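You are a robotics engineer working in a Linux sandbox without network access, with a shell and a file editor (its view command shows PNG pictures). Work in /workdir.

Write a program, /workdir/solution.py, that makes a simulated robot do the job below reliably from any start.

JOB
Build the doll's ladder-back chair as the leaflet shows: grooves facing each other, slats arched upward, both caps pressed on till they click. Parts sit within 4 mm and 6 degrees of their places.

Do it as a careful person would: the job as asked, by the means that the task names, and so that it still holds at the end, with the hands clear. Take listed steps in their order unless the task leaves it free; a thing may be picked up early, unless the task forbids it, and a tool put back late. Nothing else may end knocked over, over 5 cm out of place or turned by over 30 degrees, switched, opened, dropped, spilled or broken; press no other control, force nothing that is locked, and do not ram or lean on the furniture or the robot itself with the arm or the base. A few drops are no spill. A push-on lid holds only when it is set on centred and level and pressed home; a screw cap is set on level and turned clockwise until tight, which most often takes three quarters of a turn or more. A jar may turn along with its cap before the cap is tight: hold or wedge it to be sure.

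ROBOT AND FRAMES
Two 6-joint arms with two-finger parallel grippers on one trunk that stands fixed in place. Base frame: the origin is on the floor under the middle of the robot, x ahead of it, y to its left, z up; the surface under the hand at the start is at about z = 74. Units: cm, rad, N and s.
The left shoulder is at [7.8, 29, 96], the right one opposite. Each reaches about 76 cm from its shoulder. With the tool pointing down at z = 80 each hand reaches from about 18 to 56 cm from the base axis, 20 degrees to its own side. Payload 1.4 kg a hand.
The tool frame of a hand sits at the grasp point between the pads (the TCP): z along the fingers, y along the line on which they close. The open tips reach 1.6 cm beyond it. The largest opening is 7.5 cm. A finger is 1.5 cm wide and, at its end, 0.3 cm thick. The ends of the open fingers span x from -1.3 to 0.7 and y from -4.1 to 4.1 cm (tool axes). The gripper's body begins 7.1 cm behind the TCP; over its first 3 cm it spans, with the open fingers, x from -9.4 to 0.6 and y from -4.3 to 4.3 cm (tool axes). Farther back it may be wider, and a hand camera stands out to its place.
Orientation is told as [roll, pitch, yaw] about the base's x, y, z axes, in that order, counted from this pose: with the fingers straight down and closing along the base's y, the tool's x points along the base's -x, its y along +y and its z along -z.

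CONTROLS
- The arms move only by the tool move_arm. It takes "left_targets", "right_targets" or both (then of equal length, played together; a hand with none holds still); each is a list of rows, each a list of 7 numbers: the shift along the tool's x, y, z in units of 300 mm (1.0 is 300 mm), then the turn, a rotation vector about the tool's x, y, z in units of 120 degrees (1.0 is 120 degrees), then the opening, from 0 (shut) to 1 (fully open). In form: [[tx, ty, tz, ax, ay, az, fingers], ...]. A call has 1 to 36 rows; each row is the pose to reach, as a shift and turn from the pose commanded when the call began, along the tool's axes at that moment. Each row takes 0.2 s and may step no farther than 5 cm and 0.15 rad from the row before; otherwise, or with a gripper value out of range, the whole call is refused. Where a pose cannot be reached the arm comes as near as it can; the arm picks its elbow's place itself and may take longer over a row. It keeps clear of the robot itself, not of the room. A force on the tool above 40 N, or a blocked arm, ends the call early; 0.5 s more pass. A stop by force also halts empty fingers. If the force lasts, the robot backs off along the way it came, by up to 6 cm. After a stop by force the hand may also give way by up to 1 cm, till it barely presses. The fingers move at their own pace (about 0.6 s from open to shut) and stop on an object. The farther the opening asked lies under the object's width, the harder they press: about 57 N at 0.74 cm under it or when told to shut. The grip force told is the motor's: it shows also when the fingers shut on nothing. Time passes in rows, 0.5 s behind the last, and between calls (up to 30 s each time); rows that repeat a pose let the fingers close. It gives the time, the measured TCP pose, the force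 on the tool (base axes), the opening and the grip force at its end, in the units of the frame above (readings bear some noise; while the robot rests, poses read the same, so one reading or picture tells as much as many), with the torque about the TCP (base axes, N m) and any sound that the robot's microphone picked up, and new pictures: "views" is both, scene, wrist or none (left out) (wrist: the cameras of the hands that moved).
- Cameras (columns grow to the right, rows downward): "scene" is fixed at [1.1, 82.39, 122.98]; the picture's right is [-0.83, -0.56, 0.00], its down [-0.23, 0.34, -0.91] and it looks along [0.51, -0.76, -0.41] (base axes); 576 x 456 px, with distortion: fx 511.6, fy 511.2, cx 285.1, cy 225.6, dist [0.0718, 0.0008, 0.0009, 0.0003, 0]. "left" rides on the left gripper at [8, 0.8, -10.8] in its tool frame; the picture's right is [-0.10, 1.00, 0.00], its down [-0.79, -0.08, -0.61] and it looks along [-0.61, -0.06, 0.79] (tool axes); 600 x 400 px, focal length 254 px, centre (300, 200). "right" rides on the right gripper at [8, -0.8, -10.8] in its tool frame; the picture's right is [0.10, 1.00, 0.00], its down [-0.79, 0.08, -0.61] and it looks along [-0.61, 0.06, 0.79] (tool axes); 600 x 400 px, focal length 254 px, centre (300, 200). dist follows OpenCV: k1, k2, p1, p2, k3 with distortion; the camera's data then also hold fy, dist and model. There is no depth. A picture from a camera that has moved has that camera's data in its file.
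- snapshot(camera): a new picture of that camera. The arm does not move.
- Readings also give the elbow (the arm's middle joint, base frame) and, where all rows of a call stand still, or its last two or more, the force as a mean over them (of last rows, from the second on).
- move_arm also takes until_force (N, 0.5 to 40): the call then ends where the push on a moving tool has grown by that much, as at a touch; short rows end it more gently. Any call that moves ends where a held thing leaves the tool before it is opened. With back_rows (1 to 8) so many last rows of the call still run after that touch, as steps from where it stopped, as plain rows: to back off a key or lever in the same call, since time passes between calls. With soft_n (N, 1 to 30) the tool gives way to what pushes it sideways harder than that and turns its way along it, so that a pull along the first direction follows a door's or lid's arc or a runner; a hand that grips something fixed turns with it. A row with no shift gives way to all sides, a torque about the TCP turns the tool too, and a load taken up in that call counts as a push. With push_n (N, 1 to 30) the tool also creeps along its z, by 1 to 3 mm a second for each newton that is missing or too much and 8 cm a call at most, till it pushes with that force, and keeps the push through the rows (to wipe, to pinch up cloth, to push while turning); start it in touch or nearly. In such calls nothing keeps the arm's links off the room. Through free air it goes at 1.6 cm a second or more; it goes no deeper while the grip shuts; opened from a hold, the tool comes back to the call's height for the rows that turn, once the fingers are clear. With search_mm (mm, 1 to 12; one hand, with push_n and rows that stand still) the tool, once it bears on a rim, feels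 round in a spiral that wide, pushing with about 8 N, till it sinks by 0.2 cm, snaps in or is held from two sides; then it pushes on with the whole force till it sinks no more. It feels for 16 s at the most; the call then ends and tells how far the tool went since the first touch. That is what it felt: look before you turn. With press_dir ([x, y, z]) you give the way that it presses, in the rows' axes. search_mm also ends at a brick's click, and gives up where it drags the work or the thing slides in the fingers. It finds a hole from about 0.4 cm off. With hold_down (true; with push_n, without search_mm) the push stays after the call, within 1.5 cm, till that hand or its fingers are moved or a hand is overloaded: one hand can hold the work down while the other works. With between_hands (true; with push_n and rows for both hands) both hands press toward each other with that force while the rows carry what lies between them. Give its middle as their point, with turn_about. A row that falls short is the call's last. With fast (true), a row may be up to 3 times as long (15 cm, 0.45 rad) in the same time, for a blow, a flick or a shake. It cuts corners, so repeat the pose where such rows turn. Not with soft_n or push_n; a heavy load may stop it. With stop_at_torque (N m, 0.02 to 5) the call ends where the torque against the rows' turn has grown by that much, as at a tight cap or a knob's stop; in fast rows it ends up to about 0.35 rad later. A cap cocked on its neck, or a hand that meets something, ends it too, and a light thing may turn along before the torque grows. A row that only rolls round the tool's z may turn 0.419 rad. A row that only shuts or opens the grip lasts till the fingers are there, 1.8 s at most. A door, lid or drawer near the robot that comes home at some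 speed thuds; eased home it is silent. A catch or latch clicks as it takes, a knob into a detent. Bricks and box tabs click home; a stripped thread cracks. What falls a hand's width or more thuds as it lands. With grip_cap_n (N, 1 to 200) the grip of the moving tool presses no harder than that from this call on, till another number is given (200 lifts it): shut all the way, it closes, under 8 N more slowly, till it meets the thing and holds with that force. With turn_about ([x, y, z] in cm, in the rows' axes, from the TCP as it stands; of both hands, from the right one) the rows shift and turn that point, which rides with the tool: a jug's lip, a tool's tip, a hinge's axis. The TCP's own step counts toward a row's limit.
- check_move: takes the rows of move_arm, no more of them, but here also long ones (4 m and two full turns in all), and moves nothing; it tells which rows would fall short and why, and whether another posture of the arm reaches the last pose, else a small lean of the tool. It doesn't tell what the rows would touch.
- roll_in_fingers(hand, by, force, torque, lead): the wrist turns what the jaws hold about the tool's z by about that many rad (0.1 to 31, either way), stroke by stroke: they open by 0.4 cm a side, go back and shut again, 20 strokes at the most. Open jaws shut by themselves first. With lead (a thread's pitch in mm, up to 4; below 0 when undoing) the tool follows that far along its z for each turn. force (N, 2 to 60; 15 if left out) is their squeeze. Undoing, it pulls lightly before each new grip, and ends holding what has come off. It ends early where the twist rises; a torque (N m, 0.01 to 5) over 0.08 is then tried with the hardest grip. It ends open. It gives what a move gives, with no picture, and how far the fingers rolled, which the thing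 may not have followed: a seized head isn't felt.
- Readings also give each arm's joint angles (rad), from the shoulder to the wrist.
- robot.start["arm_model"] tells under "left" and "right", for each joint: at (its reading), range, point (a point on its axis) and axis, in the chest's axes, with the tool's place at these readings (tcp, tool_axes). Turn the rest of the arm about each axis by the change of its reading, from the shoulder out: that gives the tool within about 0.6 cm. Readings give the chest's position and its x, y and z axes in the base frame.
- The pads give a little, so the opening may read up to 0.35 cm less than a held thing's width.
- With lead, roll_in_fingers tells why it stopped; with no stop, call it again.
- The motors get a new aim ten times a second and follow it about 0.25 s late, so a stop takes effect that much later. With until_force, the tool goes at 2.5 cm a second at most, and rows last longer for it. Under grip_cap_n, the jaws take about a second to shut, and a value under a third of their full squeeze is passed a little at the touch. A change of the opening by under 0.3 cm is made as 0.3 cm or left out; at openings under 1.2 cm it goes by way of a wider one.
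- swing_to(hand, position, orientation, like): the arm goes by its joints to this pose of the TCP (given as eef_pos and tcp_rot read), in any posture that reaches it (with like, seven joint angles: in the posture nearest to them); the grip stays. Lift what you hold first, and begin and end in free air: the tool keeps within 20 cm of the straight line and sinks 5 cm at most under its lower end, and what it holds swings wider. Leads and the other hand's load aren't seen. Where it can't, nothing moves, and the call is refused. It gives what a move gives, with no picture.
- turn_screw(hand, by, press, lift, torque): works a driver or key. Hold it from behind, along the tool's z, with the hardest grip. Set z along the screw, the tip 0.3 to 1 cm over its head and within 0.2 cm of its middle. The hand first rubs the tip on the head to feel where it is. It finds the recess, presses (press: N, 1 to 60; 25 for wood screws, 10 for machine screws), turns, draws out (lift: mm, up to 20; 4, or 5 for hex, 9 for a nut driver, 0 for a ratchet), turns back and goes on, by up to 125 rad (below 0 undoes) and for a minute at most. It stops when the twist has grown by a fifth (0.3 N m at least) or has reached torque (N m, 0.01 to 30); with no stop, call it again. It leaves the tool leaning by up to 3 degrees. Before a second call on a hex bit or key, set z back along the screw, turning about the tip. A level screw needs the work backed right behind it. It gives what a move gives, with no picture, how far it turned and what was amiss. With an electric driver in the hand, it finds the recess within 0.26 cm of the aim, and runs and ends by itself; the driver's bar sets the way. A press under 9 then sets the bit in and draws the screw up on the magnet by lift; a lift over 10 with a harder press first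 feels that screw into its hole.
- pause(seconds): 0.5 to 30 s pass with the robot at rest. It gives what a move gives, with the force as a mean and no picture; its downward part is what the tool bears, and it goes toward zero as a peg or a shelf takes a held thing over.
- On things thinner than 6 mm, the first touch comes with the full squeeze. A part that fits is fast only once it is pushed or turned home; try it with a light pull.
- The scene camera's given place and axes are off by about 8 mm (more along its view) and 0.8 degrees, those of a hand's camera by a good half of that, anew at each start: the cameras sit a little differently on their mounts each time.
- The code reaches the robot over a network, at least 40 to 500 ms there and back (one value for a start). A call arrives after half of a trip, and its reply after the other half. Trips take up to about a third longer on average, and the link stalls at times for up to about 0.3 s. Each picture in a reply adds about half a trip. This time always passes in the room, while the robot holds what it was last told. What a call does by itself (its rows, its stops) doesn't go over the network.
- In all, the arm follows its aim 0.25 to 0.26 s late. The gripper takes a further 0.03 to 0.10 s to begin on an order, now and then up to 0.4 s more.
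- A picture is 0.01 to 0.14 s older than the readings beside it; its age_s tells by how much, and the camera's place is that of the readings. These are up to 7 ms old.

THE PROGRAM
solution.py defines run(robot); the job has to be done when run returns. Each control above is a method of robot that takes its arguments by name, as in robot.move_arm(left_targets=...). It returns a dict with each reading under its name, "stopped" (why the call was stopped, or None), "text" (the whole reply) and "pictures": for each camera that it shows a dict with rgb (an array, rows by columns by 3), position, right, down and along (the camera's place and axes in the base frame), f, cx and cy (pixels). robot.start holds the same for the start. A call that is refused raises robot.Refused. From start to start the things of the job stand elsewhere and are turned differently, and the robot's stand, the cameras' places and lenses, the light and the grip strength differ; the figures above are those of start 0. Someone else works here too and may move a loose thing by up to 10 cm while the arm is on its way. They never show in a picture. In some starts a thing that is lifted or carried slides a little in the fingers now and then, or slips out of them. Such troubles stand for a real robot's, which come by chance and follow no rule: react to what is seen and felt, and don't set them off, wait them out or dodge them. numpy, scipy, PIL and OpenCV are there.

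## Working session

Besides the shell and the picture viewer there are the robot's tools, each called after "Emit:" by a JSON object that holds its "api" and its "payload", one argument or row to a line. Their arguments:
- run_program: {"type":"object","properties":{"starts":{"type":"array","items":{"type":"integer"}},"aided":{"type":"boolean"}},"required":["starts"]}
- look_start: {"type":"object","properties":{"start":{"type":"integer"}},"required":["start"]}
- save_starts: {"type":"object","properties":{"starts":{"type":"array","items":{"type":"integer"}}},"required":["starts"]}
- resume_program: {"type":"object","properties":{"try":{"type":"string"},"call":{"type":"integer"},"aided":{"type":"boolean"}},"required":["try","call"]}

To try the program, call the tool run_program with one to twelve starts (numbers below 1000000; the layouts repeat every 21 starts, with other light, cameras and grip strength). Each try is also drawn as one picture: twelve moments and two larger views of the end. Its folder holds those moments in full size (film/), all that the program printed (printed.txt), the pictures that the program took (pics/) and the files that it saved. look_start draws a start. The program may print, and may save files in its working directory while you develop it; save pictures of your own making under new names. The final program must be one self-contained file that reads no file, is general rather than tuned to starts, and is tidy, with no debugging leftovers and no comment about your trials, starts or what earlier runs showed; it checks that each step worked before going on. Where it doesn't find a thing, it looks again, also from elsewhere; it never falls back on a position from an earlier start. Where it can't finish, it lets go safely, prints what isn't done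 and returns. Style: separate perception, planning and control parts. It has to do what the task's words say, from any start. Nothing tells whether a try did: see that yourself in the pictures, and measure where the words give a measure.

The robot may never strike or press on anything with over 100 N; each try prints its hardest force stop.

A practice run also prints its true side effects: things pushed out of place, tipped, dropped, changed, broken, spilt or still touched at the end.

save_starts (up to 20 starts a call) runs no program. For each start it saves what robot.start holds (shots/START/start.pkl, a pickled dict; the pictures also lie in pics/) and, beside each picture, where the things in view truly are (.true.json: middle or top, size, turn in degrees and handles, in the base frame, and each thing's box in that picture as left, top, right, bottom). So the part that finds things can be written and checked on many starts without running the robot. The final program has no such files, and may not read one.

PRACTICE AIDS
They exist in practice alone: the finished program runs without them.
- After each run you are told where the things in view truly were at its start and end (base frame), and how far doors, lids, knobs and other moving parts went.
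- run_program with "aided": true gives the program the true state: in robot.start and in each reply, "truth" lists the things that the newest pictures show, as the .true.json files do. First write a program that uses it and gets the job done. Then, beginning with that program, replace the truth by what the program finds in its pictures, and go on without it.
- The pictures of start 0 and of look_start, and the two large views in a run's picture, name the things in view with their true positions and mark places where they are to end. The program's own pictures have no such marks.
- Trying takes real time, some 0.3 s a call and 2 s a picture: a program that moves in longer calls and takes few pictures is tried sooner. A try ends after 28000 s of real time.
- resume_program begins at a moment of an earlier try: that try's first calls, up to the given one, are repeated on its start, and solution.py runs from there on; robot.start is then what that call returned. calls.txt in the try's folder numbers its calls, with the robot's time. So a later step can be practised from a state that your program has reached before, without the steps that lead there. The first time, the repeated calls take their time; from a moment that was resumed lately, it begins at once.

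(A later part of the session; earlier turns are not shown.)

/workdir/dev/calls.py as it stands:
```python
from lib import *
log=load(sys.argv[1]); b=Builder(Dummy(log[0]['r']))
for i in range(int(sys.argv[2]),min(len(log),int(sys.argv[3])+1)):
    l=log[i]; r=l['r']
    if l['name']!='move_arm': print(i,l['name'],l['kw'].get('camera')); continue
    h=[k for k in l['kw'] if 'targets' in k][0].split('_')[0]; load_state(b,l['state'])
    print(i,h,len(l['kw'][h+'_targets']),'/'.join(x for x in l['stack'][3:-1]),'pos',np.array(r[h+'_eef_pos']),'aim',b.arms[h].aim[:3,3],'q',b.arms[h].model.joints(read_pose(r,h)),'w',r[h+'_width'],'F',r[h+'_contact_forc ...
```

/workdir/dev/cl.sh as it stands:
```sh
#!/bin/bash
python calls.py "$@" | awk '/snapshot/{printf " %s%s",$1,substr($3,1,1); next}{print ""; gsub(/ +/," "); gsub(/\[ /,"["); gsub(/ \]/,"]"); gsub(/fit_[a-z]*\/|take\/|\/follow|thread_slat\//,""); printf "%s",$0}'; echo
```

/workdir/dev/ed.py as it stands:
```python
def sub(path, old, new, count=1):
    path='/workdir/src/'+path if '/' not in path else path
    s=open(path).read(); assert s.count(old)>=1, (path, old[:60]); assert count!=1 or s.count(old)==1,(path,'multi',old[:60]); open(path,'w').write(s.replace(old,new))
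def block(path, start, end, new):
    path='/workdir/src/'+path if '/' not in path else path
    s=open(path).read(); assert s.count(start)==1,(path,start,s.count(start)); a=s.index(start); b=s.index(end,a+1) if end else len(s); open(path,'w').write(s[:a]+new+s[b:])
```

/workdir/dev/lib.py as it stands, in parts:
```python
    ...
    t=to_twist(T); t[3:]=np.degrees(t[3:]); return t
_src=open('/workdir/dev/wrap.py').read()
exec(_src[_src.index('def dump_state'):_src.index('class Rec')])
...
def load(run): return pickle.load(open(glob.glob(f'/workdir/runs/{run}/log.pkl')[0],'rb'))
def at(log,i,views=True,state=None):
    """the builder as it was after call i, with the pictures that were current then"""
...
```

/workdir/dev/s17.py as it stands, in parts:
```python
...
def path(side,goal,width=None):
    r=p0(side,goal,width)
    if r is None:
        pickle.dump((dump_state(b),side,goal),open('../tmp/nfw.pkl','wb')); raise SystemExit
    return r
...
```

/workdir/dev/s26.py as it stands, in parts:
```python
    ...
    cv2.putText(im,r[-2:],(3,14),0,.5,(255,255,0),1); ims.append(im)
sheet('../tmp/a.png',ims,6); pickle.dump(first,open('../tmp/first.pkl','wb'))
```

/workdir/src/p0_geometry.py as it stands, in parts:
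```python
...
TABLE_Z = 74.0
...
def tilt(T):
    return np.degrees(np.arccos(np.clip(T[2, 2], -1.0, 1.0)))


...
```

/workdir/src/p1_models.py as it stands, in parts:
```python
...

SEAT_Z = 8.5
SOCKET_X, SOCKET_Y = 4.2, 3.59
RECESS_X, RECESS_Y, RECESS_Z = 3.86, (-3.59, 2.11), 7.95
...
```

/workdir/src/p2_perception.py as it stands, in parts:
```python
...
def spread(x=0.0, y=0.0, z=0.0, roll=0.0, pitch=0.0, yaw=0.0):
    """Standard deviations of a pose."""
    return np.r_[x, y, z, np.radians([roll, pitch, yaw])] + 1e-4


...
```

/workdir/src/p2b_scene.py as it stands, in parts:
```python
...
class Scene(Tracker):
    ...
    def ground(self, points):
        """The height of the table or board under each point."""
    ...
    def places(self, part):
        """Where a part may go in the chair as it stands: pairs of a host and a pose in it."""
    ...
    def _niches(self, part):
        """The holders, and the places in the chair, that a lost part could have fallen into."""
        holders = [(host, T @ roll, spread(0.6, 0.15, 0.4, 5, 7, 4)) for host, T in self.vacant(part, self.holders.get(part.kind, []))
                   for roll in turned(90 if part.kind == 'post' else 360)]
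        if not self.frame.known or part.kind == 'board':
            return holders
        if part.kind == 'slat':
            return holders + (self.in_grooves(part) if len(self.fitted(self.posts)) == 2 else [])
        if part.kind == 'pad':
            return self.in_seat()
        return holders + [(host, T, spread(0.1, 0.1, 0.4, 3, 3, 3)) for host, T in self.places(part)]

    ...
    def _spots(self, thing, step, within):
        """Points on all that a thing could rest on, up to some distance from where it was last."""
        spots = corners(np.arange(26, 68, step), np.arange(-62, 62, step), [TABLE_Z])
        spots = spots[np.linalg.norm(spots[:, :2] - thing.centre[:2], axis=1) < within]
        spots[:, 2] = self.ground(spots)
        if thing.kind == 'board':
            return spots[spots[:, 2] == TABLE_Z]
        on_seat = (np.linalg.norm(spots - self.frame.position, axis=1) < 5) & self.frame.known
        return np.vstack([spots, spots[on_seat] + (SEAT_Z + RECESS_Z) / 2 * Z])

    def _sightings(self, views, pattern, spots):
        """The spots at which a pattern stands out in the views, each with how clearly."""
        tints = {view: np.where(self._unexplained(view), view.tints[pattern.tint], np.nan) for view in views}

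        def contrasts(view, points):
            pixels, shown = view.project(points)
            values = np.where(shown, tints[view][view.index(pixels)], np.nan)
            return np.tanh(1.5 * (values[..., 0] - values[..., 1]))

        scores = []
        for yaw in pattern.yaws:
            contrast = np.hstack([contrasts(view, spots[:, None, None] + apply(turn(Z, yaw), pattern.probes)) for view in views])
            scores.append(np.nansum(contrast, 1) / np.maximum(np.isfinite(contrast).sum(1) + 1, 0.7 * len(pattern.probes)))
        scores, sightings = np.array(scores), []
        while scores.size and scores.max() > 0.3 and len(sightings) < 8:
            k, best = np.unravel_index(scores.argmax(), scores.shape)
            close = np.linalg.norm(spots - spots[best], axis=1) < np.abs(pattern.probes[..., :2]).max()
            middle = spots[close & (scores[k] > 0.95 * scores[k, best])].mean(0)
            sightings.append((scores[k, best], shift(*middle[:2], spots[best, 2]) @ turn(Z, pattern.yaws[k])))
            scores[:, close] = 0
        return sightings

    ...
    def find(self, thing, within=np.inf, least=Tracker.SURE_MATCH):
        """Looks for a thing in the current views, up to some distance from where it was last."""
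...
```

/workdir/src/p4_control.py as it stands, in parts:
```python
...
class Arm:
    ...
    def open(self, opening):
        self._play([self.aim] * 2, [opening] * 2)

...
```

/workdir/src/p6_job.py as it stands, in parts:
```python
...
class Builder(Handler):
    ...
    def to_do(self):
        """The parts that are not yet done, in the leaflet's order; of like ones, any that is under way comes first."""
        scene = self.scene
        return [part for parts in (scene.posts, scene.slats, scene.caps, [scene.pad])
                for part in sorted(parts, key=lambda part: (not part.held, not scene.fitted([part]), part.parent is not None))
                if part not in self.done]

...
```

View /workdir/tmp/a.png

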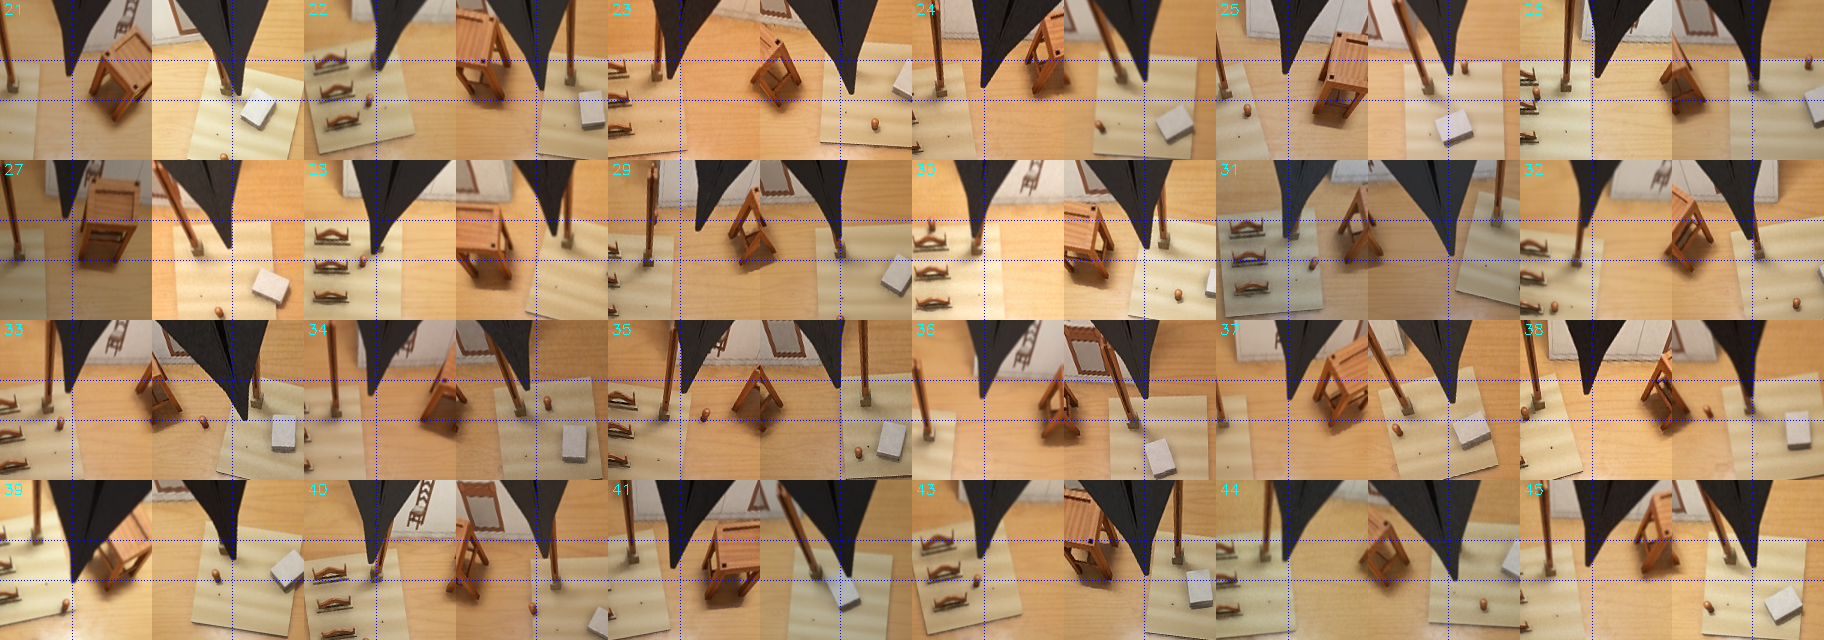

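```bash
cd /workdir/dev; export OMP_NUM_THREADS=1 OPENBLAS_NUM_THREADS=1; sed -n 1,26p ../src/p1_models.py; cat > /tmp/e2.py <<'E'
import sys; sys.path.insert(0,'/workdir/dev')
from ed import *
sub('p2b_scene.py','''        spots[:, 2] = self.ground(spots)
        if thing.kind == 'board':''','''        spots[:, 2] = self.ground(spots)
        spots = spots[(spots[:, 0] < LEAFLET_X) | (spots[:, 2] > TABLE_Z) | (abs(spots[:, 1]) > LEAFLET_Y)]
        if thing.kind == 'board':''')
sub('p2b_scene.py','''            close = np.linalg.norm(spots - spots[best], axis=1) < np.abs(pattern.probes[..., :2]).max()
''','''            close = np.linalg.norm(spots - spots[best], axis=1) < np.abs(pattern.probes[..., :2]).max()
            close &= spots[:, 2] == spots[best, 2]
''')
sub('p2b_scene.py','''        return holders + [(host, T, spread(0.1, 0.1, 0.4, 3, 3, 3)) for host, T in self.places(part)]''',
'''        places = dict(self.places(part)).items() if part.kind == 'cap' else self.places(part)
        return holders + [(host, T, spread(0.1, 0.1, 0.4, 3, 3, 3)) for host, T in places]''')
sub('p1_models.py','SEAT_Z = 8.5\n','''LEAFLET_X, LEAFLET_Y = 59.0, 32.0       # the leaflet, whose drawings look like parts, stands in this strip at the back
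SEAT_Z = 8.5
''')
E
python /tmp/e2.py; cat > s27.py <<'E'
from lib import *
import lib
first=pickle.load(open('../tmp/first.pkl','rb')); lib.DBG=lambda *a:0
for name,log in list(first.items())[int(sys.argv[1])::2]:
    b=at(log,4,state=2); sc=b.scene; t=time.time()
    for th in sc.boards+[b.frame]+b.to_do():
        if not th.known and th.parent is None: sc.find(th,14,.62) or sc.find(th,np.inf,.5 if th.kind in('board','frame') else .57)
    tr=[t for l in log for t in l['r'].get('truth',[])]
    print(name,'%.0fs'%(time.time()-t),[(th.kind[:2],round(float(min(np.linalg.norm(np.array(x['centre'])-th.centre) for x in tr if x['name'].endswith(th.kind))),1),int(tilt(th.world))) if th.known else None for th in [sc.frame,sc.pad]+sc.caps],flush=True)
E
python s27.py 0 > /tmp/a0 & python s27.py 1 >/tmp/a1; wait; cat /tmp/a0 /tmp/a1|sort; ./build.sh dev dev/x_pad.py
```

```text
# =============================================================================
# Models
# =============================================================================
# A part's origin is the middle of its underside. The chair's back is at +y,
# a post's groove faces its +x, and a slat's length lies along its x.

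SEAT_Z = 8.5
SOCKET_X, SOCKET_Y = 4.2, 3.59
RECESS_X, RECESS_Y, RECESS_Z = 3.86, (-3.59, 2.11), 7.95
POST_HALF, TENON, GROOVE_FOOT, POST_TOP, PIN_TOP = 0.735, 1.81, 3.8, 14.8, 15.7
SLAT_OUTER, BAND_END, SLAT_HEIGHT = 3.84, 3.43, 3.6
BALL_RADIUS, BALL_Z, COLLAR_RADIUS = 0.94, 1.55, 0.84
PAD_X, PAD_Y, PAD_TOP = 3.78, 2.78, 1.67
BOARD_TOP = 0.8

# Where the parts belong: posts, slats and pad in the frame, a cap on its post.
SOCKETS = [shift(m * SOCKET_X, SOCKET_Y, SEAT_Z - TENON) @ turn(Z, 90 + 90 * m) for m in (-1, 1)]
GROOVES_TOP = shift(0, SOCKET_Y, SEAT_Z - TENON + POST_TOP)
RUNGS = [shift(0, SOCKET_Y, SEAT_Z - TENON + GROOVE_FOOT + level * SLAT_HEIGHT) for level in range(3)]
SEAT = shift(0, np.mean(RECESS_Y), RECESS_Z)
ON_PIN = shift(z=POST_TOP)
EITHER_WAY = [turn(Z, 0), turn(Z, 180)]


015_start21 34s [('fr', 0.4, 0), ('pa', 0.3, 0), ('ca', 0.3, 0), ('ca', 0.3, 0)]
015_start22 35s [('fr', 0.4, 0), ('pa', 0.4, 0), ('ca', 0.4, 0), ('ca', 0.5, 0)]
015_start23 31s [('fr', 0.3, 0), ('pa', 0.2, 0), ('ca', 0.1, 0), ('ca', 0.7, 0)]
015_start24 48s [('fr', 0.8, 0), ('pa', 0.9, 0), ('ca', 0.8, 0), None]
015_start25 26s [('fr', 0.5, 0), ('pa', 0.5, 0), ('ca', 0.3, 0), ('ca', 0.5, 0)]
015_start26 19s [('fr', 0.2, 0), ('pa', 0.3, 0), ('ca', 0.4, 0), ('ca', 0.2, 0)]
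015_start27 27s [('fr', 1.6, 0), ('pa', 0.8, 0), ('ca', 0.7, 0), None]
015_start28 30s [('fr', 0.6, 0), ('pa', 0.2, 0), ('ca', 1.0, 0), ('ca', 0.6, 86)]
015_start29 22s [('fr', 1.5, 0), ('pa', 0.8, 0), ('ca', 0.4, 0), ('ca', 2.1, 0)]
015_start30 22s [('fr', 0.3, 0), ('pa', 0.3, 0), ('ca', 0.3, 0), ('ca', 0.2, 0)]
015_start31 20s [('fr', 0.6, 0), ('pa', 0.8, 0), ('ca', 0.5, 0), ('ca', 0.7, 0)]
015_start32 18s [('fr', 1.3, 0), ('pa', 1.0, 0), ('ca', 0.8, 0), ('ca', 1.5, 0)]
018_start33 21s [('fr', 0.3, 0), ('pa', 0.3, 0), ('ca', 0.3, 0), ('ca', 0.3, 0)]
018_start34 27s [('fr', 1.2, 0), ('pa', 0.4, 0), ('ca', 0.7, 0), ('ca', 1.7, 0)]
018_start35 29s [('fr', 0.8, 0), ('pa', 0.4, 0), ('ca', 0.4, 0), ('ca', 0.9, 0)]
018_start36 29s [('fr', 0.3, 0), ('pa', 0.1, 0), ('ca', 0.2, 0), ('ca', 0.6, 0)]
018_start37 18s [('fr', 0.2, 0), ('pa', 0.2, 0), ('ca', 0.0, 0), ('ca', 0.4, 0)]
018_start38 18s [('fr', 0.1, 0), ('pa', 0.2, 0), ('ca', 0.1, 0), ('ca', 0.1, 0)]
018_start39 18s [('fr', 0.2, 0), ('pa', 1.1, 0), ('ca', 0.4, 0), ('ca', 0.8, 0)]
018_start40 22s [('fr', 0.2, 0), ('pa', 0.3, 0), ('ca', 0.1, 0), ('ca', 0.2, 0)]
018_start41 24s [('fr', 0.4, 0), ('pa', 0.5, 0), ('ca', 0.4, 0), ('ca', 0.4, 0)]
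018_start43 20s [('fr', 0.7, 0), ('pa', 0.4, 0), ('ca', 1.0, 0), ('ca', 0.2, 0)]
018_start44 21s [('fr', 0.3, 0), ('pa', 0.1, 0), ('ca', 0.1, 0), ('ca', 0.5, 0)]
018_start45 34s [('fr', 1.0, 0), ('pa', 1.1, 0), ('ca', 1.0, 0), None]
2416 solution.py
```

Emit:
{"api": "run_program", "payload": {
  "starts": [33,37,38,43,44,45,34,39],
  "aided": true
}}

```text
start 33: the program ran to its end; ended at 271 s after 171 calls; force stops 0; side effects: dollchair pad is still touched; picture: runs/019_start33/film.png
truly, at the start (base frame, cm): doll chair frame middle [55.2, -1.4, 78.2], turned 25.0 degrees; grooved post middle [52.5, 26.4, 82.6], turned -170.0 degrees; grooved post middle [53.8, -26.0, 82.6], turned 166.0 degrees; arched slat middle [37.8, 35.0, 76.6], turned -80.0 degrees; arched slat middle [44.7, 36.2, 76.6], turned -80.0 degrees; arched slat middle [51.5, 37.4, 76.6], turned -80.0 degrees; seat pad middle [45.9, -32.4, 75.7], turned -2.0 degrees; post cap middle [47.9, 23.4, 76.0], turned -14.0 degrees; post cap middle [49.0, -13.1, 75.2], turned -82.0 degrees; parts board middle [45.5, 31.3, 75.3], turned -80.0 degrees; parts board middle [46.6, -30.5, 75.3], turned -104.0 degrees
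truly, at the end (base frame, cm): doll chair frame middle [33.2, -1.9, 78.2], turned -70.0 degrees; grooved post middle [52.5, 26.4, 82.6], turned -170.0 degrees; grooved post middle [53.9, -25.6, 82.7], turned 166.0 degrees; arched slat middle [37.8, 35.0, 76.6], turned -80.0 degrees; arched slat middle [44.7, 36.2, 76.6], turned -80.0 degrees; arched slat middle [51.5, 37.4, 76.6], turned -80.0 degrees; seat pad middle [32.3, -2.1, 84.6], turned 110.0 degrees; post cap middle [47.9, 23.4, 76.0], turned -14.0 degrees; post cap middle [49.0, -13.1, 75.2], turned -82.0 degrees; parts board middle [46.6, -30.5, 75.3], turned -104.0 degrees; parts board middle [45.5, 31.3, 75.3], turned -80.0 degrees; leaflet middle [73.6, 0.9, 87.3], turned -90.0 degrees
calls 172 pics 93 wall 504 cpu 82

start 37: the program ran to its end; ended at 239 s after 156 calls; force stops 0; side effects: dollchair pad is still touched; picture: runs/019_start37/film.png
truly, at the start (base frame, cm): doll chair frame middle [54.3, 7.6, 78.2], turned -61.0 degrees; grooved post middle [49.0, 36.0, 82.6], turned -175.0 degrees; grooved post middle [51.9, -10.2, 82.6], turned -165.0 degrees; arched slat middle [35.0, 45.8, 76.6], turned -85.0 degrees; arched slat middle [42.0, 46.5, 76.6], turned -85.0 degrees; arched slat middle [49.0, 47.1, 76.6], turned -85.0 degrees; seat pad middle [46.3, -25.7, 75.7], turned -65.0 degrees; post cap middle [52.9, 48.7, 76.0], turned -115.0 degrees; post cap middle [46.2, -8.2, 76.0], turned -152.0 degrees; parts board middle [42.5, 41.5, 75.3], turned -85.0 degrees; parts board middle [47.6, -17.5, 75.3], turned -75.0 degrees
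truly, at the end (base frame, cm): doll chair frame middle [32.2, -1.9, 78.2], turned -72.0 degrees; grooved post middle [49.0, 36.0, 82.6], turned -175.0 degrees; grooved post middle [51.9, -10.2, 82.6], turned -165.0 degrees; arched slat middle [35.0, 45.8, 76.6], turned -85.0 degrees; arched slat middle [42.0, 46.5, 76.6], turned -85.0 degrees; arched slat middle [49.0, 47.1, 76.6], turned -85.0 degrees; seat pad middle [31.4, -2.0, 84.5], turned 108.0 degrees; post cap middle [52.9, 48.7, 76.0], turned -115.0 degrees; post cap middle [46.2, -8.2, 76.0], turned -152.0 degrees; parts board middle [47.6, -17.5, 75.3], turned -75.0 degrees; parts board middle [42.5, 41.5, 75.3], turned -85.0 degrees
calls 157 pics 91 wall 445 cpu 70

start 38: the program ran to its end; ended at 246 s after 160 calls; force stops 0; side effects: dollchair pad is still touched; picture: runs/019_start38/film.png
truly, at the start (base frame, cm): doll chair frame middle [53.8, 1.7, 78.2], turned -146.0 degrees; grooved post middle [53.3, 33.2, 82.6], turned -164.0 degrees; grooved post middle [52.1, -19.4, 82.6], turned -171.0 degrees; arched slat middle [37.8, 40.1, 76.6], turned -74.0 degrees; arched slat middle [44.5, 42.1, 76.6], turned -74.0 degrees; arched slat middle [51.2, 44.0, 76.6], turned -74.0 degrees; seat pad middle [46.3, -31.1, 75.7], turned -175.0 degrees; post cap middle [50.1, 36.3, 76.0], turned 42.0 degrees; post cap middle [51.3, -9.5, 75.2], turned -37.0 degrees; parts board middle [45.9, 37.3, 75.3], turned -74.0 degrees; parts board middle [47.1, -26.3, 75.3], turned -81.0 degrees
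truly, at the end (base frame, cm): doll chair frame middle [29.7, -2.8, 78.2], turned -71.0 degrees; grooved post middle [53.3, 33.2, 82.6], turned -164.0 degrees; grooved post middle [52.1, -19.4, 82.6], turned -171.0 degrees; arched slat middle [37.8, 40.1, 76.6], turned -74.0 degrees; arched slat middle [44.5, 42.1, 76.6], turned -74.0 degrees; arched slat middle [51.2, 44.0, 76.6], turned -74.0 degrees; seat pad middle [28.8, -2.9, 84.5], turned -70.0 degrees; post cap middle [50.1, 36.3, 76.0], turned 42.0 degrees; post cap middle [51.3, -9.5, 75.2], turned -37.0 degrees; parts board middle [47.1, -26.3, 75.3], turned -81.0 degrees; parts board middle [45.9, 37.3, 75.3], turned -74.0 degrees
calls 161 pics 94 wall 447 cpu 72

start 43: the program ran to its end; ended at 202 s after 98 calls; force stops 0; side effects: dollchair frame on the floor; dollchair pad is still touched; picture: runs/019_start43/film.png
truly, at the start (base frame, cm): doll chair frame middle [55.8, -8.5, 78.2], turned 169.0 degrees; grooved post middle [58.6, 20.3, 82.6], turned -168.0 degrees; grooved post middle [54.5, -28.4, 82.6], turned 173.0 degrees; arched slat middle [43.6, 28.4, 76.6], turned -78.0 degrees; arched slat middle [50.5, 29.8, 76.6], turned -78.0 degrees; arched slat middle [57.3, 31.3, 76.6], turned -78.0 degrees; seat pad middle [46.8, -33.4, 75.7], turned 7.0 degrees; post cap middle [48.8, 22.1, 76.0], turned -105.0 degrees; post cap middle [37.7, -41.0, 76.0], turned -172.0 degrees; parts board middle [47.8, -33.6, 75.3], turned -97.0 degrees; parts board middle [51.5, 24.9, 75.3], turned -78.0 degrees
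truly, at the end (base frame, cm): grooved post middle [58.6, 20.3, 82.6], turned -168.0 degrees; grooved post middle [54.5, -28.4, 82.6], turned 173.0 degrees; arched slat middle [43.6, 28.4, 76.6], turned -78.0 degrees; arched slat middle [50.5, 29.8, 76.6], turned -78.0 degrees; arched slat middle [57.3, 31.3, 76.6], turned -78.0 degrees; seat pad middle [28.2, -2.9, 83.8], turned 107.0 degrees; post cap middle [48.8, 22.1, 76.0], turned -105.0 degrees; post cap middle [37.7, -41.0, 76.0], turned -172.0 degrees; parts board middle [51.5, 24.9, 75.3], turned -78.0 degrees; parts board middle [47.8, -33.6, 75.3], turned -97.0 degrees
                           ~~~~~~~~~~~^^^^^^^^^
  File "solution.py", line 1782, in verify
    raise Trouble(f'the {thing.kind} is not where it was')
<run_path>.Trouble: the frame is not where it was

calls 99 pics 53 wall 329 cpu 63

start 44: the program ran to its end; ended at 258 s after 162 calls; force stops 0; side effects: dollchair pad is still touched; picture: runs/019_start44/film.png
truly, at the start (base frame, cm): doll chair frame middle [54.8, -4.0, 78.2], turned -132.0 degrees; grooved post middle [55.6, 25.7, 82.6], turned -175.0 degrees; grooved post middle [57.4, -22.3, 82.6], turned 176.0 degrees; arched slat middle [41.8, 35.6, 76.6], turned -85.0 degrees; arched slat middle [48.8, 36.2, 76.6], turned -85.0 degrees; arched slat middle [55.7, 36.7, 76.6], turned -85.0 degrees; seat pad middle [53.2, -37.1, 75.7], turned 151.0 degrees; post cap middle [43.8, 42.2, 76.0], turned 157.0 degrees; post cap middle [42.7, -28.7, 76.0], turned 58.0 degrees; parts board middle [49.2, 31.2, 75.3], turned -85.0 degrees; parts board middle [51.0, -27.9, 75.3], turned -94.0 degrees
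truly, at the end (base frame, cm): doll chair frame middle [32.8, -4.5, 78.2], turned -73.0 degrees; grooved post middle [55.6, 25.7, 82.6], turned -175.0 degrees; grooved post middle [57.4, -22.3, 82.6], turned 176.0 degrees; arched slat middle [41.8, 35.6, 76.6], turned -85.0 degrees; arched slat middle [48.8, 36.2, 76.6], turned -85.0 degrees; arched slat middle [55.7, 36.7, 76.6], turned -85.0 degrees; seat pad middle [31.2, -4.3, 84.3], turned -73.0 degrees; post cap middle [43.8, 42.2, 76.0], turned 157.0 degrees; post cap middle [42.7, -28.7, 76.0], turned 58.0 degrees; parts board middle [51.0, -27.9, 75.3], turned -94.0 degrees; parts board middle [49.2, 31.2, 75.3], turned -85.0 degrees
calls 163 pics 94 wall 507 cpu 90

start 45: the program ran to its end; ended at 318 s after 182 calls; force stops 0; side effects: dollchair pad is still touched; picture: runs/019_start45/film.png
truly, at the start (base frame, cm): doll chair frame middle [57.1, 4.9, 78.2], turned 105.0 degrees; grooved post middle [51.6, 31.4, 82.6], turned -171.0 degrees; grooved post middle [54.7, -13.9, 82.6], turned 176.0 degrees; arched slat middle [37.0, 40.2, 76.6], turned -81.0 degrees; arched slat middle [43.9, 41.3, 76.6], turned -81.0 degrees; arched slat middle [50.8, 42.5, 76.6], turned -81.0 degrees; seat pad middle [43.1, -26.8, 75.7], turned 120.0 degrees; post cap middle [29.2, 46.8, 74.9], turned 91.0 degrees; post cap middle [42.4, -9.1, 76.0], turned 174.0 degrees; parts board middle [48.3, -19.5, 75.3], turned -94.0 degrees; parts board middle [44.7, 36.4, 75.3], turned -81.0 degrees
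truly, at the end (base frame, cm): doll chair frame middle [29.9, -2.5, 78.2], turned -71.0 degrees; grooved post middle [51.6, 31.4, 82.6], turned -171.0 degrees; grooved post middle [54.7, -13.9, 82.6], turned 176.0 degrees; arched slat middle [37.0, 40.2, 76.6], turned -81.0 degrees; arched slat middle [43.9, 41.3, 76.6], turned -81.0 degrees; arched slat middle [50.8, 42.5, 76.6], turned -81.0 degrees; seat pad middle [29.0, -2.7, 84.6], turned -71.0 degrees; post cap middle [29.2, 46.8, 74.9], turned 91.0 degrees; post cap middle [42.4, -9.1, 76.0], turned 174.0 degrees; parts board middle [48.3, -19.5, 75.3], turned -94.0 degrees; parts board middle [44.7, 36.4, 75.3], turned -81.0 degrees
calls 183 pics 100 wall 592 cpu 107

start 34: the program ran to its end; ended at 70 s after 19 calls; force stops 0; side effects: none; picture: runs/019_start34/film.png
truly, at the start (base frame, cm): doll chair frame middle [53.4, 2.5, 78.2], turned 70.0 degrees; grooved post middle [52.9, 29.2, 82.6], turned -177.0 degrees; grooved post middle [51.9, -17.0, 82.6], turned -175.0 degrees; arched slat middle [39.4, 39.6, 76.6], turned -87.0 degrees; arched slat middle [46.4, 39.9, 76.6], turned -87.0 degrees; arched slat middle [53.4, 40.3, 76.6], turned -87.0 degrees; seat pad middle [43.1, -29.9, 75.7], turned 176.0 degrees; post cap middle [32.4, 31.2, 75.2], turned -69.0 degrees; post cap middle [52.6, -23.8, 76.0], turned -100.0 degrees; parts board middle [46.4, -23.5, 75.3], turned -85.0 degrees; parts board middle [46.6, 34.9, 75.3], turned -87.0 degrees
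truly, at the end (base frame, cm): doll chair frame middle [49.0, 4.5, 78.2], turned 68.0 degrees; grooved post middle [52.9, 29.2, 82.6], turned -177.0 degrees; grooved post middle [51.9, -17.0, 82.6], turned -175.0 degrees; arched slat middle [39.4, 39.6, 76.6], turned -87.0 degrees; arched slat middle [46.4, 39.9, 76.6], turned -87.0 degrees; arched slat middle [53.4, 40.3, 76.6], turned -87.0 degrees; seat pad middle [43.1, -29.9, 75.7], turned 176.0 degrees; post cap middle [32.4, 31.2, 75.2], turned -69.0 degrees; post cap middle [52.6, -23.8, 76.0], turned -100.0 degrees; leaflet middle [74.0, 2.6, 87.3], turned -90.0 degrees; parts board middle [46.4, -23.5, 75.3], turned -85.0 degrees; parts board middle [46.6, 34.9, 75.3], turned -87.0 degrees
~~~~~~~~^^^^^^^^^^^^^^^^^^^^^^^^
  File "solution.py", line 1893, in pick
    raise Trouble(f'the fingers did not close on the {part.kind}')
<run_path>.Trouble: the fingers did not close on the frame

calls 20 pics 7 wall 150 cpu 34

start 39: the program ran to its end; ended at 275 s after 161 calls; force stops 0; side effects: dollchair pad is still touched; picture: runs/019_start39/film.png
truly, at the start (base frame, cm): doll chair frame middle [53.7, 10.1, 78.2], turned -151.0 degrees; grooved post middle [60.0, 28.2, 82.6], turned -170.0 degrees; grooved post middle [56.3, -19.0, 82.6], turned 170.0 degrees; arched slat middle [45.3, 36.8, 76.6], turned -80.0 degrees; arched slat middle [52.2, 38.0, 76.6], turned -80.0 degrees; arched slat middle [59.1, 39.3, 76.6], turned -80.0 degrees; seat pad middle [50.1, -34.1, 75.7], turned 129.0 degrees; post cap middle [43.4, 22.0, 76.0], turned 154.0 degrees; post cap middle [49.1, -16.8, 76.0], turned 4.0 degrees; parts board middle [49.3, -23.8, 75.3], turned -100.0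 degrees; parts board middle [53.1, 33.1, 75.3], turned -80.0 degrees
truly, at the end (base frame, cm): doll chair frame middle [31.9, -2.5, 78.2], turned -73.0 degrees; grooved post middle [60.0, 28.2, 82.6], turned -170.0 degrees; grooved post middle [56.3, -19.0, 82.6], turned 170.0 degrees; arched slat middle [45.3, 36.8, 76.6], turned -80.0 degrees; arched slat middle [52.2, 38.0, 76.6], turned -80.0 degrees; arched slat middle [59.1, 39.3, 76.6], turned -80.0 degrees; seat pad middle [30.7, -2.7, 84.3], turned -73.0 degrees; post cap middle [43.4, 22.0, 76.0], turned 154.0 degrees; post cap middle [49.1, -16.8, 76.0], turned 4.0 degrees; parts board middle [49.3, -23.8, 75.3], turned -100.0 degrees; parts board middle [53.1, 33.1, 75.3], turned -80.0 degrees
calls 162 pics 94 wall 485 cpu 75
```

```bash
cd /workdir; for s in 33 37 38 39 44 45 43; do echo "== $s"; grep -E "\] (A0|A|B0|B|shallow) " runs/019_start$s/dbg.txt | sed -E 's/^\[[0-9]+\] //; s/ +/ /g; s/\[ /[/g; s/ \]/]/g; s/0\./\./g; s/\[[^ ]+ [^ ]+ ([^ ]+)\]$/F\1/' | awk '/^(A0|B0)/{printf "\n"} {printf "%s; ",$0}' | sed -E 's/; [AB] /; /g' | head -5; echo; done; cd dev; ./cl.sh 019_start34 5 19 | cut -c1-200; grep -v "   try" ../runs/019_start34/dbg.txt | sed -n 7,22p | cut -c1-150
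```

```text
== 33

A0 [.09 .02 -.24] F4.2; .8 [.08 .02 -.23] .34 F1.5; 1.1 [.06 . -.26] 2.49 F1.2; 
B0 [-.07 .11 .49] F.7; 0 [-.05 .04 -.05] .07 F1.5; .6 [.05 -.03 -.24] .04 F2.7; .9 [.05 -.03 -.24] .27 F3.1; 1.2 [.04 -.03 -.26] 2.27 F2.6; 
A0 [.01 -.01 -.26] F3.8; .8 [.02 -.02 -.25] .52 F1.5; 1.1 [-. -.06 -.27] 3.33 F1.3; 
B0 [.03 -.09 .36] F.6; 0 [.04 -.04 -.17] .11 F.2; .6 [.05 -.07 -.25] .1 F2.9; .9 [.06 -.07 -.25] .57 F1.7; 1.2 [.06 -.07 -.26] 2.9 F2.; 

== 37

A0 [.04 -.07 -.33] F5.; .8 [.05 -.07 -.29] .21 F2.; 1.1 [.01 -.15 -.3] 1.11 F.8; 
B0 [-.04 -.04 .34] F-.1; 0 [-.03 .12 -.13] .1 F-.3; .6 [.04 .01 -.29] .06 F2.9; .9 [.05 .01 -.28] .3 F2.5; 1.2 [.04 .01 -.29] 1.7 F1.8; 1.5 [.02 .01 -.33] 5.52 F1.9; 
A0 [.01 .04 -.31] F3.6; .8 [.03 -.03 -.28] .27 F1.3; 1.1 [-.03 -.18 -.3] .73 F.2; 
B0 [.07 .04 .56] F-.5; 0 [.06 .03 -.25] .15 F1.; .6 [.06 .02 -.28] .16 F2.7; .9 [.05 .02 -.3] .19 F3.; 1.2 [.05 .03 -.33] 2.28 F2.6; 

== 38

A0 [.06 -.06 -.25] F4.9; .8 [.06 -.07 -.23] .08 F1.6; 1.1 [.07 -.14 -.24] 1.71 F1.5; 1.4 [.06 -.18 -.27] 5.12 F.4; 
B0 [-.01 .07 .52] F-.4; 0 [.01 .02 -.17] .17 F.5; .6 [.04 -.03 -.24] .18 F3.6; .9 [.04 -.02 -.24] .06 F1.5; 1.2 [.03 -.04 -.24] 1.18 F3.3; 1.5 [.03 -.04 -.28] 4.65 F1.8; 
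A0 [.07 .03 -.25] F3.3; .8 [.06 -.1 -.22] .12 F-.2; 1.1 [.04 -.19 -.21] .12 F.; 
B0 [-.03 -.07 .55] F.2; 0 [.04 .07 -.14] .2 F-.2; .6 [.08 .01 -.25] .13 F3.4; .9 [.07 .01 -.24] .51 F2.7; 1.2 [.06 -.01 -.26] 2.18 F2.1; 

== 39

A0 [.01 -.02 -.51] F1.3; .8 [.03 -.03 -.48] .1 F1.6; 1.1 [.04 -.07 -.48] 2.18 F.5; 
B0 [.02 .09 .45] F.6; 0 [.07 .01 -.17] .04 F.3; .6 [.04 -.08 -.5] .06 F2.3; .9 [.04 -.09 -.49] .54 F1.1; 1.2 [.04 -.1 -.49] 1.92 F1.2; 1.5 [.03 -.08 -.5] 4.36 F1.6; 
A0 [.02 -.04 -.5] F1.5; .8 [.02 -.05 -.47] .15 F1.8; 1.1 [.01 -.11 -.48] 1.13 F1.1; 1.4 [.04 -.1 -.51] .12 F.3; 1.7 [-.02 . -.49] .37 F.5; 
B0 [.04 .01 .49] F.3; 0 [.01 .03 -.13] .07 F-.1; .6 [.02 -.08 -.5] .07 F1.8; .9 [.04 -.12 -.41] 1.91 F.8; 1.2 [.05 -.14 -.31] 4.53 F2.1; 

== 44

A0 [.01 . -.42] F2.; .8 [.01 .01 -.4] .21 F2.4; 1.1 [.02 -.02 -.41] 2.8 F.8; 
B0 [-.02 -.05 .58] F.2; 0 [-.02 -.01 -.02] .06 F.6; .6 [.06 -.15 -.4] .1 F1.1; .9 [.07 -.14 -.41] .95 F1.2; 1.2 [.07 -.14 -.43] 3.65 F1.5; 
A0 [-.01 .08 -.43] F3.; .8 [-.01 .09 -.41] .72 F1.8; 1.1 [.01 -.13 -.38] .45 F.9; 1.4 [.04 -.16 -.4] 2.42 F-.5; 
B0 [-.06 .06 .48] F-.4; 0 [.01 -.04 -.17] .12 F.2; .6 [.06 -.13 -.39] .13 F.9; .9 [.06 -.12 -.37] 1.82 F2.4; 1.2 [.06 -.14 -.28] 4.85 F1.2; 

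== 45

A0 [.04 -.08 -.45] F2.4; .8 [.05 -.08 -.42] .06 F.6; 1.1 [.04 -.08 -.44] 1.56 F.8; 1.4 [.03 -.3 -.49] 3.21 F.8; 
B0 [.03 .09 .5] F.9; 0 [-.01 .18 -.14] .04 F.7; .6 [.05 -. -.44] .1 F2.8; .9 [.05 -.01 -.43] .44 F1.4; 1.2 [.06 -.02 -.43] 3.0 F1.5; 
A0 [.03 -.04 -.46] F2.2; .8 [.03 -.04 -.44] .26 F1.3; 1.1 [.03 -.05 -.46] 2.97 F1.3; 
B0 [.03 .01 .48] F.5; 0 [.02 .03 -.05] .19 F-.4; .6 [.05 -.12 -.43] .17 F1.2; .9 [.06 -.13 -.43] .76 F2.3; 1.2 [.05 -.13 -.49] 3.64 F1.6; 

== 43

A0 [-.03 .12 -.45] F1.2; .8 [-.01 .12 -.48] .26 F.9; 1.1 [.04 .11 -.45] .21 F-.7; 1.4 [.03 .11 -.5] .2 F-.2; 1.7 [.03 -.2 -.3] 2.75 F-1.; 
B0 [-.07 .04 .47] F.7; 0 [-. -.07 -.3] .51 F.1; .6 [.03 -.14 -.47] .37 F.5; .9 [.04 -.16 -.43] 2.06 F-.2; 
A0 [-. .03 -.49] F2.2; .8 [. -.03 -.44] 1.16 F.2; 1.1 [.05 -.15 -.43] 1.83 F.6; 1.4 [.02 -.22 -.13] 6.61 F.5; 

5 left 17 shove/pick/approach/reach/_play pos [49.36 5.55 86.09] aim [49.49 5.33 85.87] q [-0.45 0.94 0.68 -1.64 0.08 1.72] w 4.48 F [-1.6, 1.2, 0.1] 
6 left 9 shove/pick/approach/settle/_play pos [49.7 4.75 85.93] aim [49.4 4.73 85.23] q [-0.47 0.96 0.65 -1.64 0.09 1.74] w 4.48 F [0.3, 0.2, 0.4]  7l
8 left 9 shove/pick/approach/settle/_play pos [52.64 2.97 82.75] aim [52.4 2.87 82.87] q [-0.47 1.33 0.05 -1.41 0.09 1.73] w 4.45 F [1.7, 0.5, 0.2]  9l
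10 left 12 shove/pick/approach/settle/_play pos [52.72 2.87 83.55] aim [52.53 2.66 82.37] q [-0.47 1.31 0.07 -1.42 0.09 1.74] w 4.48 F [-1.8, 0.4, 0.8]  11l
12 left 12 shove/pick/approach/settle/_play pos [52.86 2.97 83.56] aim [51.49 3.37 82.31] q [-0.47 1.31 0.07 -1.42 0.07 1.73] w 4.45 F [3.4, -0.4, 4.7]  13l
14 left 11 shove/pick/approach/settle/_play pos [53.31 2.67 84.93] aim [52.24 2.89 81.98] q [-0.47 1.28 0.08 -1.44 0.07 1.72] w 4.45 F [-0.6, 0.8, 6.1]  15l
16 left 11 shove/pick/approach/settle/_play pos [49.36 4.19 83.73] aim [49.38 4.06 84.15] q [-0.48 1.14 0.39 -1.47 0.1 1.73] w 4.48 F [-1.0, 0.5, -0.4] 
17 left 4 shove/pick/glide/_play pos [49.55 4.22 83.72] aim [49.63 4.04 84.42] q [-0.48 1.12 0.42 -1.5 0.1 1.72] w 4.48 F [0.7, -0.9, -0.5] 
18 left 6 shove/pick/grip/_play pos [49.63 4.2 83.86] aim [49.63 4.04 84.42] q [-0.48 1.12 0.43 -1.5 0.1 1.72] w 0.0 F [0.6, -0.7, -0.2] 
19 left 2 shove/pick/grip/open/_play pos [49.66 4.17 83.92] aim [49.63 4.04 84.42] q [-0.48 1.11 0.44 -1.52 0.1 1.72] w 4.45 F [1.0, -0.4, -0.3] 
[4] shove left [-0.22  3.26  9.68] -142.9 [37.  1.]
[7] approach frame [-0.71  0.96 -2.06  6.48  1.29 -1.55] frL74 slL62 boL78 caL67
[9] surprise 3 [('fr', 41, 74)]
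[9] approach frame [ 0.4  -3.55 -0.03  8.95  1.63 -1.13] frL74 slL62 boL75 caL66
[11] approach frame [ 0.55 -3.39 -0.55  8.58  0.35 -1.56] frL55 slL65 boL57 caL54
[13] approach frame [ 0.31 -3.31 -0.42  8.57  1.58 -1.87] frL57 slL66 boL60 caL69
[15] surprise 6 [('fr', 43, 75)]
[15] approach frame [ 0.23 -3.68  0.16  5.65  1.84 -1.07] frL75 slL66 boL74 caL73
[18] grip 0.0 [ 0.6 -0.7 -0.2]
[19] Traceback (most recent call last):
  File "solution.py", line 2388, in run
         ~~~~~~~~~~~~~~~~~~~~~~~~~~~~~~~^^^^^
  File "solution.py", line 2396, in main
    arm, number = self.take(pad, [shift(*front) @ lean @ shift(y=PAD_Y) @ way for way in EITHER_WAY], 2.0)
                  ~~~~~~~~~^^^^^^^^^^^^^^^^^^^^^^^^^^^^^^^^^^^^^^^^^^^^^^^^^^^^^^^^^^^^^^^^^^^^^^^^^^^^^^^
  File "solution.py", line 1940, in take
```

```bash
cd /workdir; for r in runs/019_start{33,37,38,39,43,44,45}; do echo "== $r"; awk '/\] pad (left|right)/{p=1} p' $r/dbg.txt | grep -E "approach pad|offer.*\] \[|grip|\] pad " | sed -E 's/( [a-z]{2}[LR][0-9]{2})+.*$//; s/ +/ /g' | cut -c1-90 | tr '\n' ';'; echo; done; sed -n 1,58p src/p3a_kin.py; cd dev; ./cl.sh 019_start38 22 36 | cut -c1-150
```

```text
== runs/019_start33
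[37] pad right [ -0.28 0. 2.43 0. 170. 0. ] 0.0;[40] approach pad [ 3.12 3.17 -2.89 1.79 1.21 3.53];[42] approach pad [ 1.07 0.61 -0.05 -0.11 -0.02 1.87];[44] approach pad [ 0.19 0.1 0.01 -0.89 -0.14 0.21];[46] grip 5.52 [-1.3 0.4 0.1];[57] offer [0.54 0.01 2.5 ] [ -0.12 -0. 2.16 -0.31 -170.64 -0.13];
== runs/019_start37
[18] pad right [ 0.28 -0. 2.43 -179.32 0. 15.69] 0.0;[21] approach pad [-0.78 0.18 -2.45 -1.58 -0.4 -0.07];[23] approach pad [ 0.04 -0.05 -0.11 0.34 -0.38 -0.09];[25] grip 5.49 [0.7 0.1 1.6];[36] offer [-0. -0.27 2.23] [ 0.11 -0. 2.18 179.32 -0.1 -15.4 ];
== runs/019_start38
[20] pad right [ -0.28 0. 2.43 0. 170. 0. ] 0.0;[23] approach pad [-0.68 -0.22 -2.44 0.35 -0.66 -0.85];[25] approach pad [-0.03 -0.06 -0.02 0.12 -0.32 0.01];[27] grip 5.52 [-1.5 0.4 1.9];[37] offer [-0.37 -0.5 1.96] [ 0.04 -0.01 2.21 -0.14 -173.23 -0.04];
== runs/019_start39
[20] pad right [ 0.28 -0. 2.43 -179.32 0. 15.69] 0.0;[23] approach pad [-0.84 1.27 -2.52 0.43 -0.55 -0.31];[25] approach pad [-0.09 0.1 0.03 0.12 -0.14 -0.08];[27] grip 5.51 [0. 0.2 1.9];[38] offer [ 1.48 -0.84 1.69] [ 0.06 -0. 2.44 179.3 -0.04 -15.65];
== runs/019_start43
[19] pad right [ -0.8 0. 2.44 0. 150. 0. ] 0.0;[22] approach pad [-1.36 0.23 -1.63 -0.67 0.44 0.59];[24] approach pad [ 0.13 0.06 0.1 -0.04 0.22 -0.02];[26] grip 5.49 [-0.4 0.1 1.6];[35] offer [ 0.49 -0.56 2.16] [ 0.62 0.01 2.36 -0.02 -149.68 0.04];
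== runs/019_start44
[20] pad right [ 0.28 -0. 2.43 -179.32 0. 15.69] 0.0;[24] approach pad [-0.26 1.18 -1.93 0.45 -0.34 -2.55];[26] approach pad [-0.23 0.15 -0.42 0.25 -0.75 0.15];[28] approach pad [-0.26 0.01 -0.25 -0.18 -0.24 0.17];[30] approach pad [-0. -0.11 0.04 -0.02 -0. 0.02];[32] grip 5.5 [-0.4 0.3 0.9];[42] offer [0.28 0.38 2.12] [ 0.06 -0. 2.36 179.23 -0.12 -16.37];
== runs/019_start45
[41] pad right [ 0.28 -0. 2.43 -179.32 0. 15.69] 0.0;[44] approach pad [-1.55 -0.22 -2.24 1.76 0.54 -0.36];[46] approach pad [-0.17 0.06 -0.11 -0.31 0.08 -0.28];[48] grip 5.48 [-0.3 0.4 0.6];[59] offer [ 1.67 -1.66 1.57] [ 0.28 -0. 2.29 -179.31 0.09 15.56];


# =============================================================================
# Planning
# =============================================================================

class Kinematics:
    """One arm: a swivel, three parallel hinges, a wrist hinge and a roll."""

    AXES = (Z, Y, Y, Y, X, Z)
    STIFFNESS = 100 * np.array([80.0, 80.0, 80.0, 10.0, 10.0, 10.0])    # N cm per rad

    def __init__(self, start, side):
        model, joints = start['arm_model'][side], [0, 1, 3, 4, 5, 6]
        chest = pose(np.array(start['chest axes']).T, start['chest position'])
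        points = apply(chest, np.array(model['point'])[joints])
        axes = np.array(model['axis'])[joints] @ chest[:3, :3].T
        tool = chest @ from_twist(to_twist(pose(np.array(model['tool_axes']).T, model['tcp'])))
        wrist = points[5] + axes[5] * (axes[5] @ (points[4] - points[5]))
        self.base = np.r_[points[0, :2], points[1, 2]]
        chain = np.array([self.base, points[1], points[2], points[3], wrist])
        self.lengths = np.linalg.norm(np.diff(chain, axis=0), axis=1)
        out, upper, fore, drop = self.lengths
        self.links = [shift(*self.base), shift(x=out), shift(z=upper), shift(z=fore), shift(z=-drop), shift()]
        self.tool = FINGERS_DOWN @ shift(*-apply(inverse(tool), wrist))
        q = self.joints(tool)
        signs = np.sign([F[:3, :3] @ own @ given for F, own, given in zip(self.frames(q), self.AXES, axes)])
        spans = np.array(model['range'])[joints] - np.array(model['at'])[joints, None]
        self.low, self.high = np.sort(q[:, None] + signs[:, None] * spans).T
        self.low[1] = max(self.low[1], -1.0)        # leaning back farther, the arm meets the trunk

    def frames(self, q):
        steps = (link @ from_twist(np.r_[0, 0, 0, axis * angle]) for link, axis, angle in zip(self.links, self.AXES, q))
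        return list(itertools.accumulate(steps, np.matmul))

    def tcp(self, q):
        return self.frames(q)[-1] @ self.tool

    def joints(self, tcp):
        """Joint angles for a pose, or for a stack of poses; the arm is straight where it is too far off."""
        out, upper, fore, drop = self.lengths
        ahead, aside, up, _ = np.moveaxis(shift(*-self.base) @ tcp @ inverse(self.tool), (-2, -1), (0, 1))
        swivel = np.arctan2(aside[3], ahead[3])
        ahead, aside = np.cos(swivel) * ahead + np.sin(swivel) * aside, np.cos(swivel) * aside - np.sin(swivel) * ahead
        pitch = np.arctan2(ahead[2], up[2])
        hinge, roll = -np.arcsin(np.clip(aside[2], -1, 1)), np.arctan2(aside[0], aside[1])
        x, z = ahead[3] + drop * np.sin(pitch) - out, up[3] + drop * np.cos(pitch)
        elbow = np.arccos(np.clip((x * x + z * z - upper ** 2 - fore ** 2) / (2 * upper * fore), -1, 1))
        shoulder = np.arctan2(x, z) - np.arctan2(fore * np.sin(elbow), upper + fore * np.cos(elbow))
        return np.stack([swivel, shoulder, elbow, pitch - shoulder - elbow, hinge, roll], -1)

    def slack(self, q):
        """How far (rad) joint angles lie inside their ranges."""
        return np.min([np.minimum(q - self.low, self.high - q).min(-1), q[..., 2] - 0.4, 1.25 - abs(q[..., 4])], 0)

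    def within_range(self, q):
        return np.clip(q, np.maximum(self.low + 0.06, [-9, -9, 0.5, -9, -9, -9]), self.high - 0.06)


22 right 8 approach/settle/_play pos [46.3 -31.42 79.81] aim [46.14 -31.41 79.35] q [-0.01 0.67 1.41 -2.26 -0.02 0.13] w 7.48 F [-0.1, 0.0, -0.4]  23r
24 right 9 approach/settle/_play pos [46.06 -31.24 77.33] aim [45.85 -31.2 76.83] q [-0.01 0.72 1.44 -2.33 -0.02 0.12] w 7.48 F [-0.9, -0.3, 1.1]  25r
26 right 4 glide/_play pos [45.99 -31.22 76.89] aim [45.82 -31.15 76.42] q [-0.01 0.73 1.44 -2.34 -0.02 0.12] w 7.48 F [0.7, 0.7, -0.2] 
27 right 6 grip/_play pos [45.93 -31.18 76.81] aim [45.82 -31.15 76.42] q [-0.01 0.73 1.44 -2.34 -0.02 0.11] w 5.52 F [-1.5, 0.4, 1.9] 
28 right 8 glide/_play pos [45.23 -31.19 78.88] aim [45.76 -31.15 79.62] q [-0.01 0.69 1.42 -2.25 -0.01 0.11] w 5.52 F [0.4, -0.2, -1.0] 
29 left 18 travel/_play pos [29.14 26.07 103.63] aim [28.83 26.18 103.67] q [-0.2 -0.16 1.49 -1.56 0.05 0.04] w 3.04 F [1.1, -0.2, -0.1]  30r
31 right 31 follow/_play pos [35.02 0.33 88.09] aim [35.2 0.32 88.03] q [0.9 0.4 1.52 -2.26 0. 1.03] w 5.52 F [-1.4, -0.6, -0.7]  32r
33 right 2 follow/_play pos [35.08 0.38 88.13] aim [35.24 0.39 88.1] q [0.9 0.41 1.52 -2.26 0. 1.03] w 5.52 F [-0.6, -0.8, -0.2] 
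34 left 11 travel/_play pos [23.19 10.1 97.48] aim [23.14 10.21 97.31] q [-0.9 -0.66 2.24 -2.44 0.07 0.] w 0.0 F [0.0, -0.7, 1.3] 
35 right 8 _play pos [35.24 0.49 87.49] aim [35.23 0.38 87.] q [0.9 0.42 1.53 -2.28 -0. 1.04] w 5.52 F [-0.5, 0.3, -0.1]  36l
```

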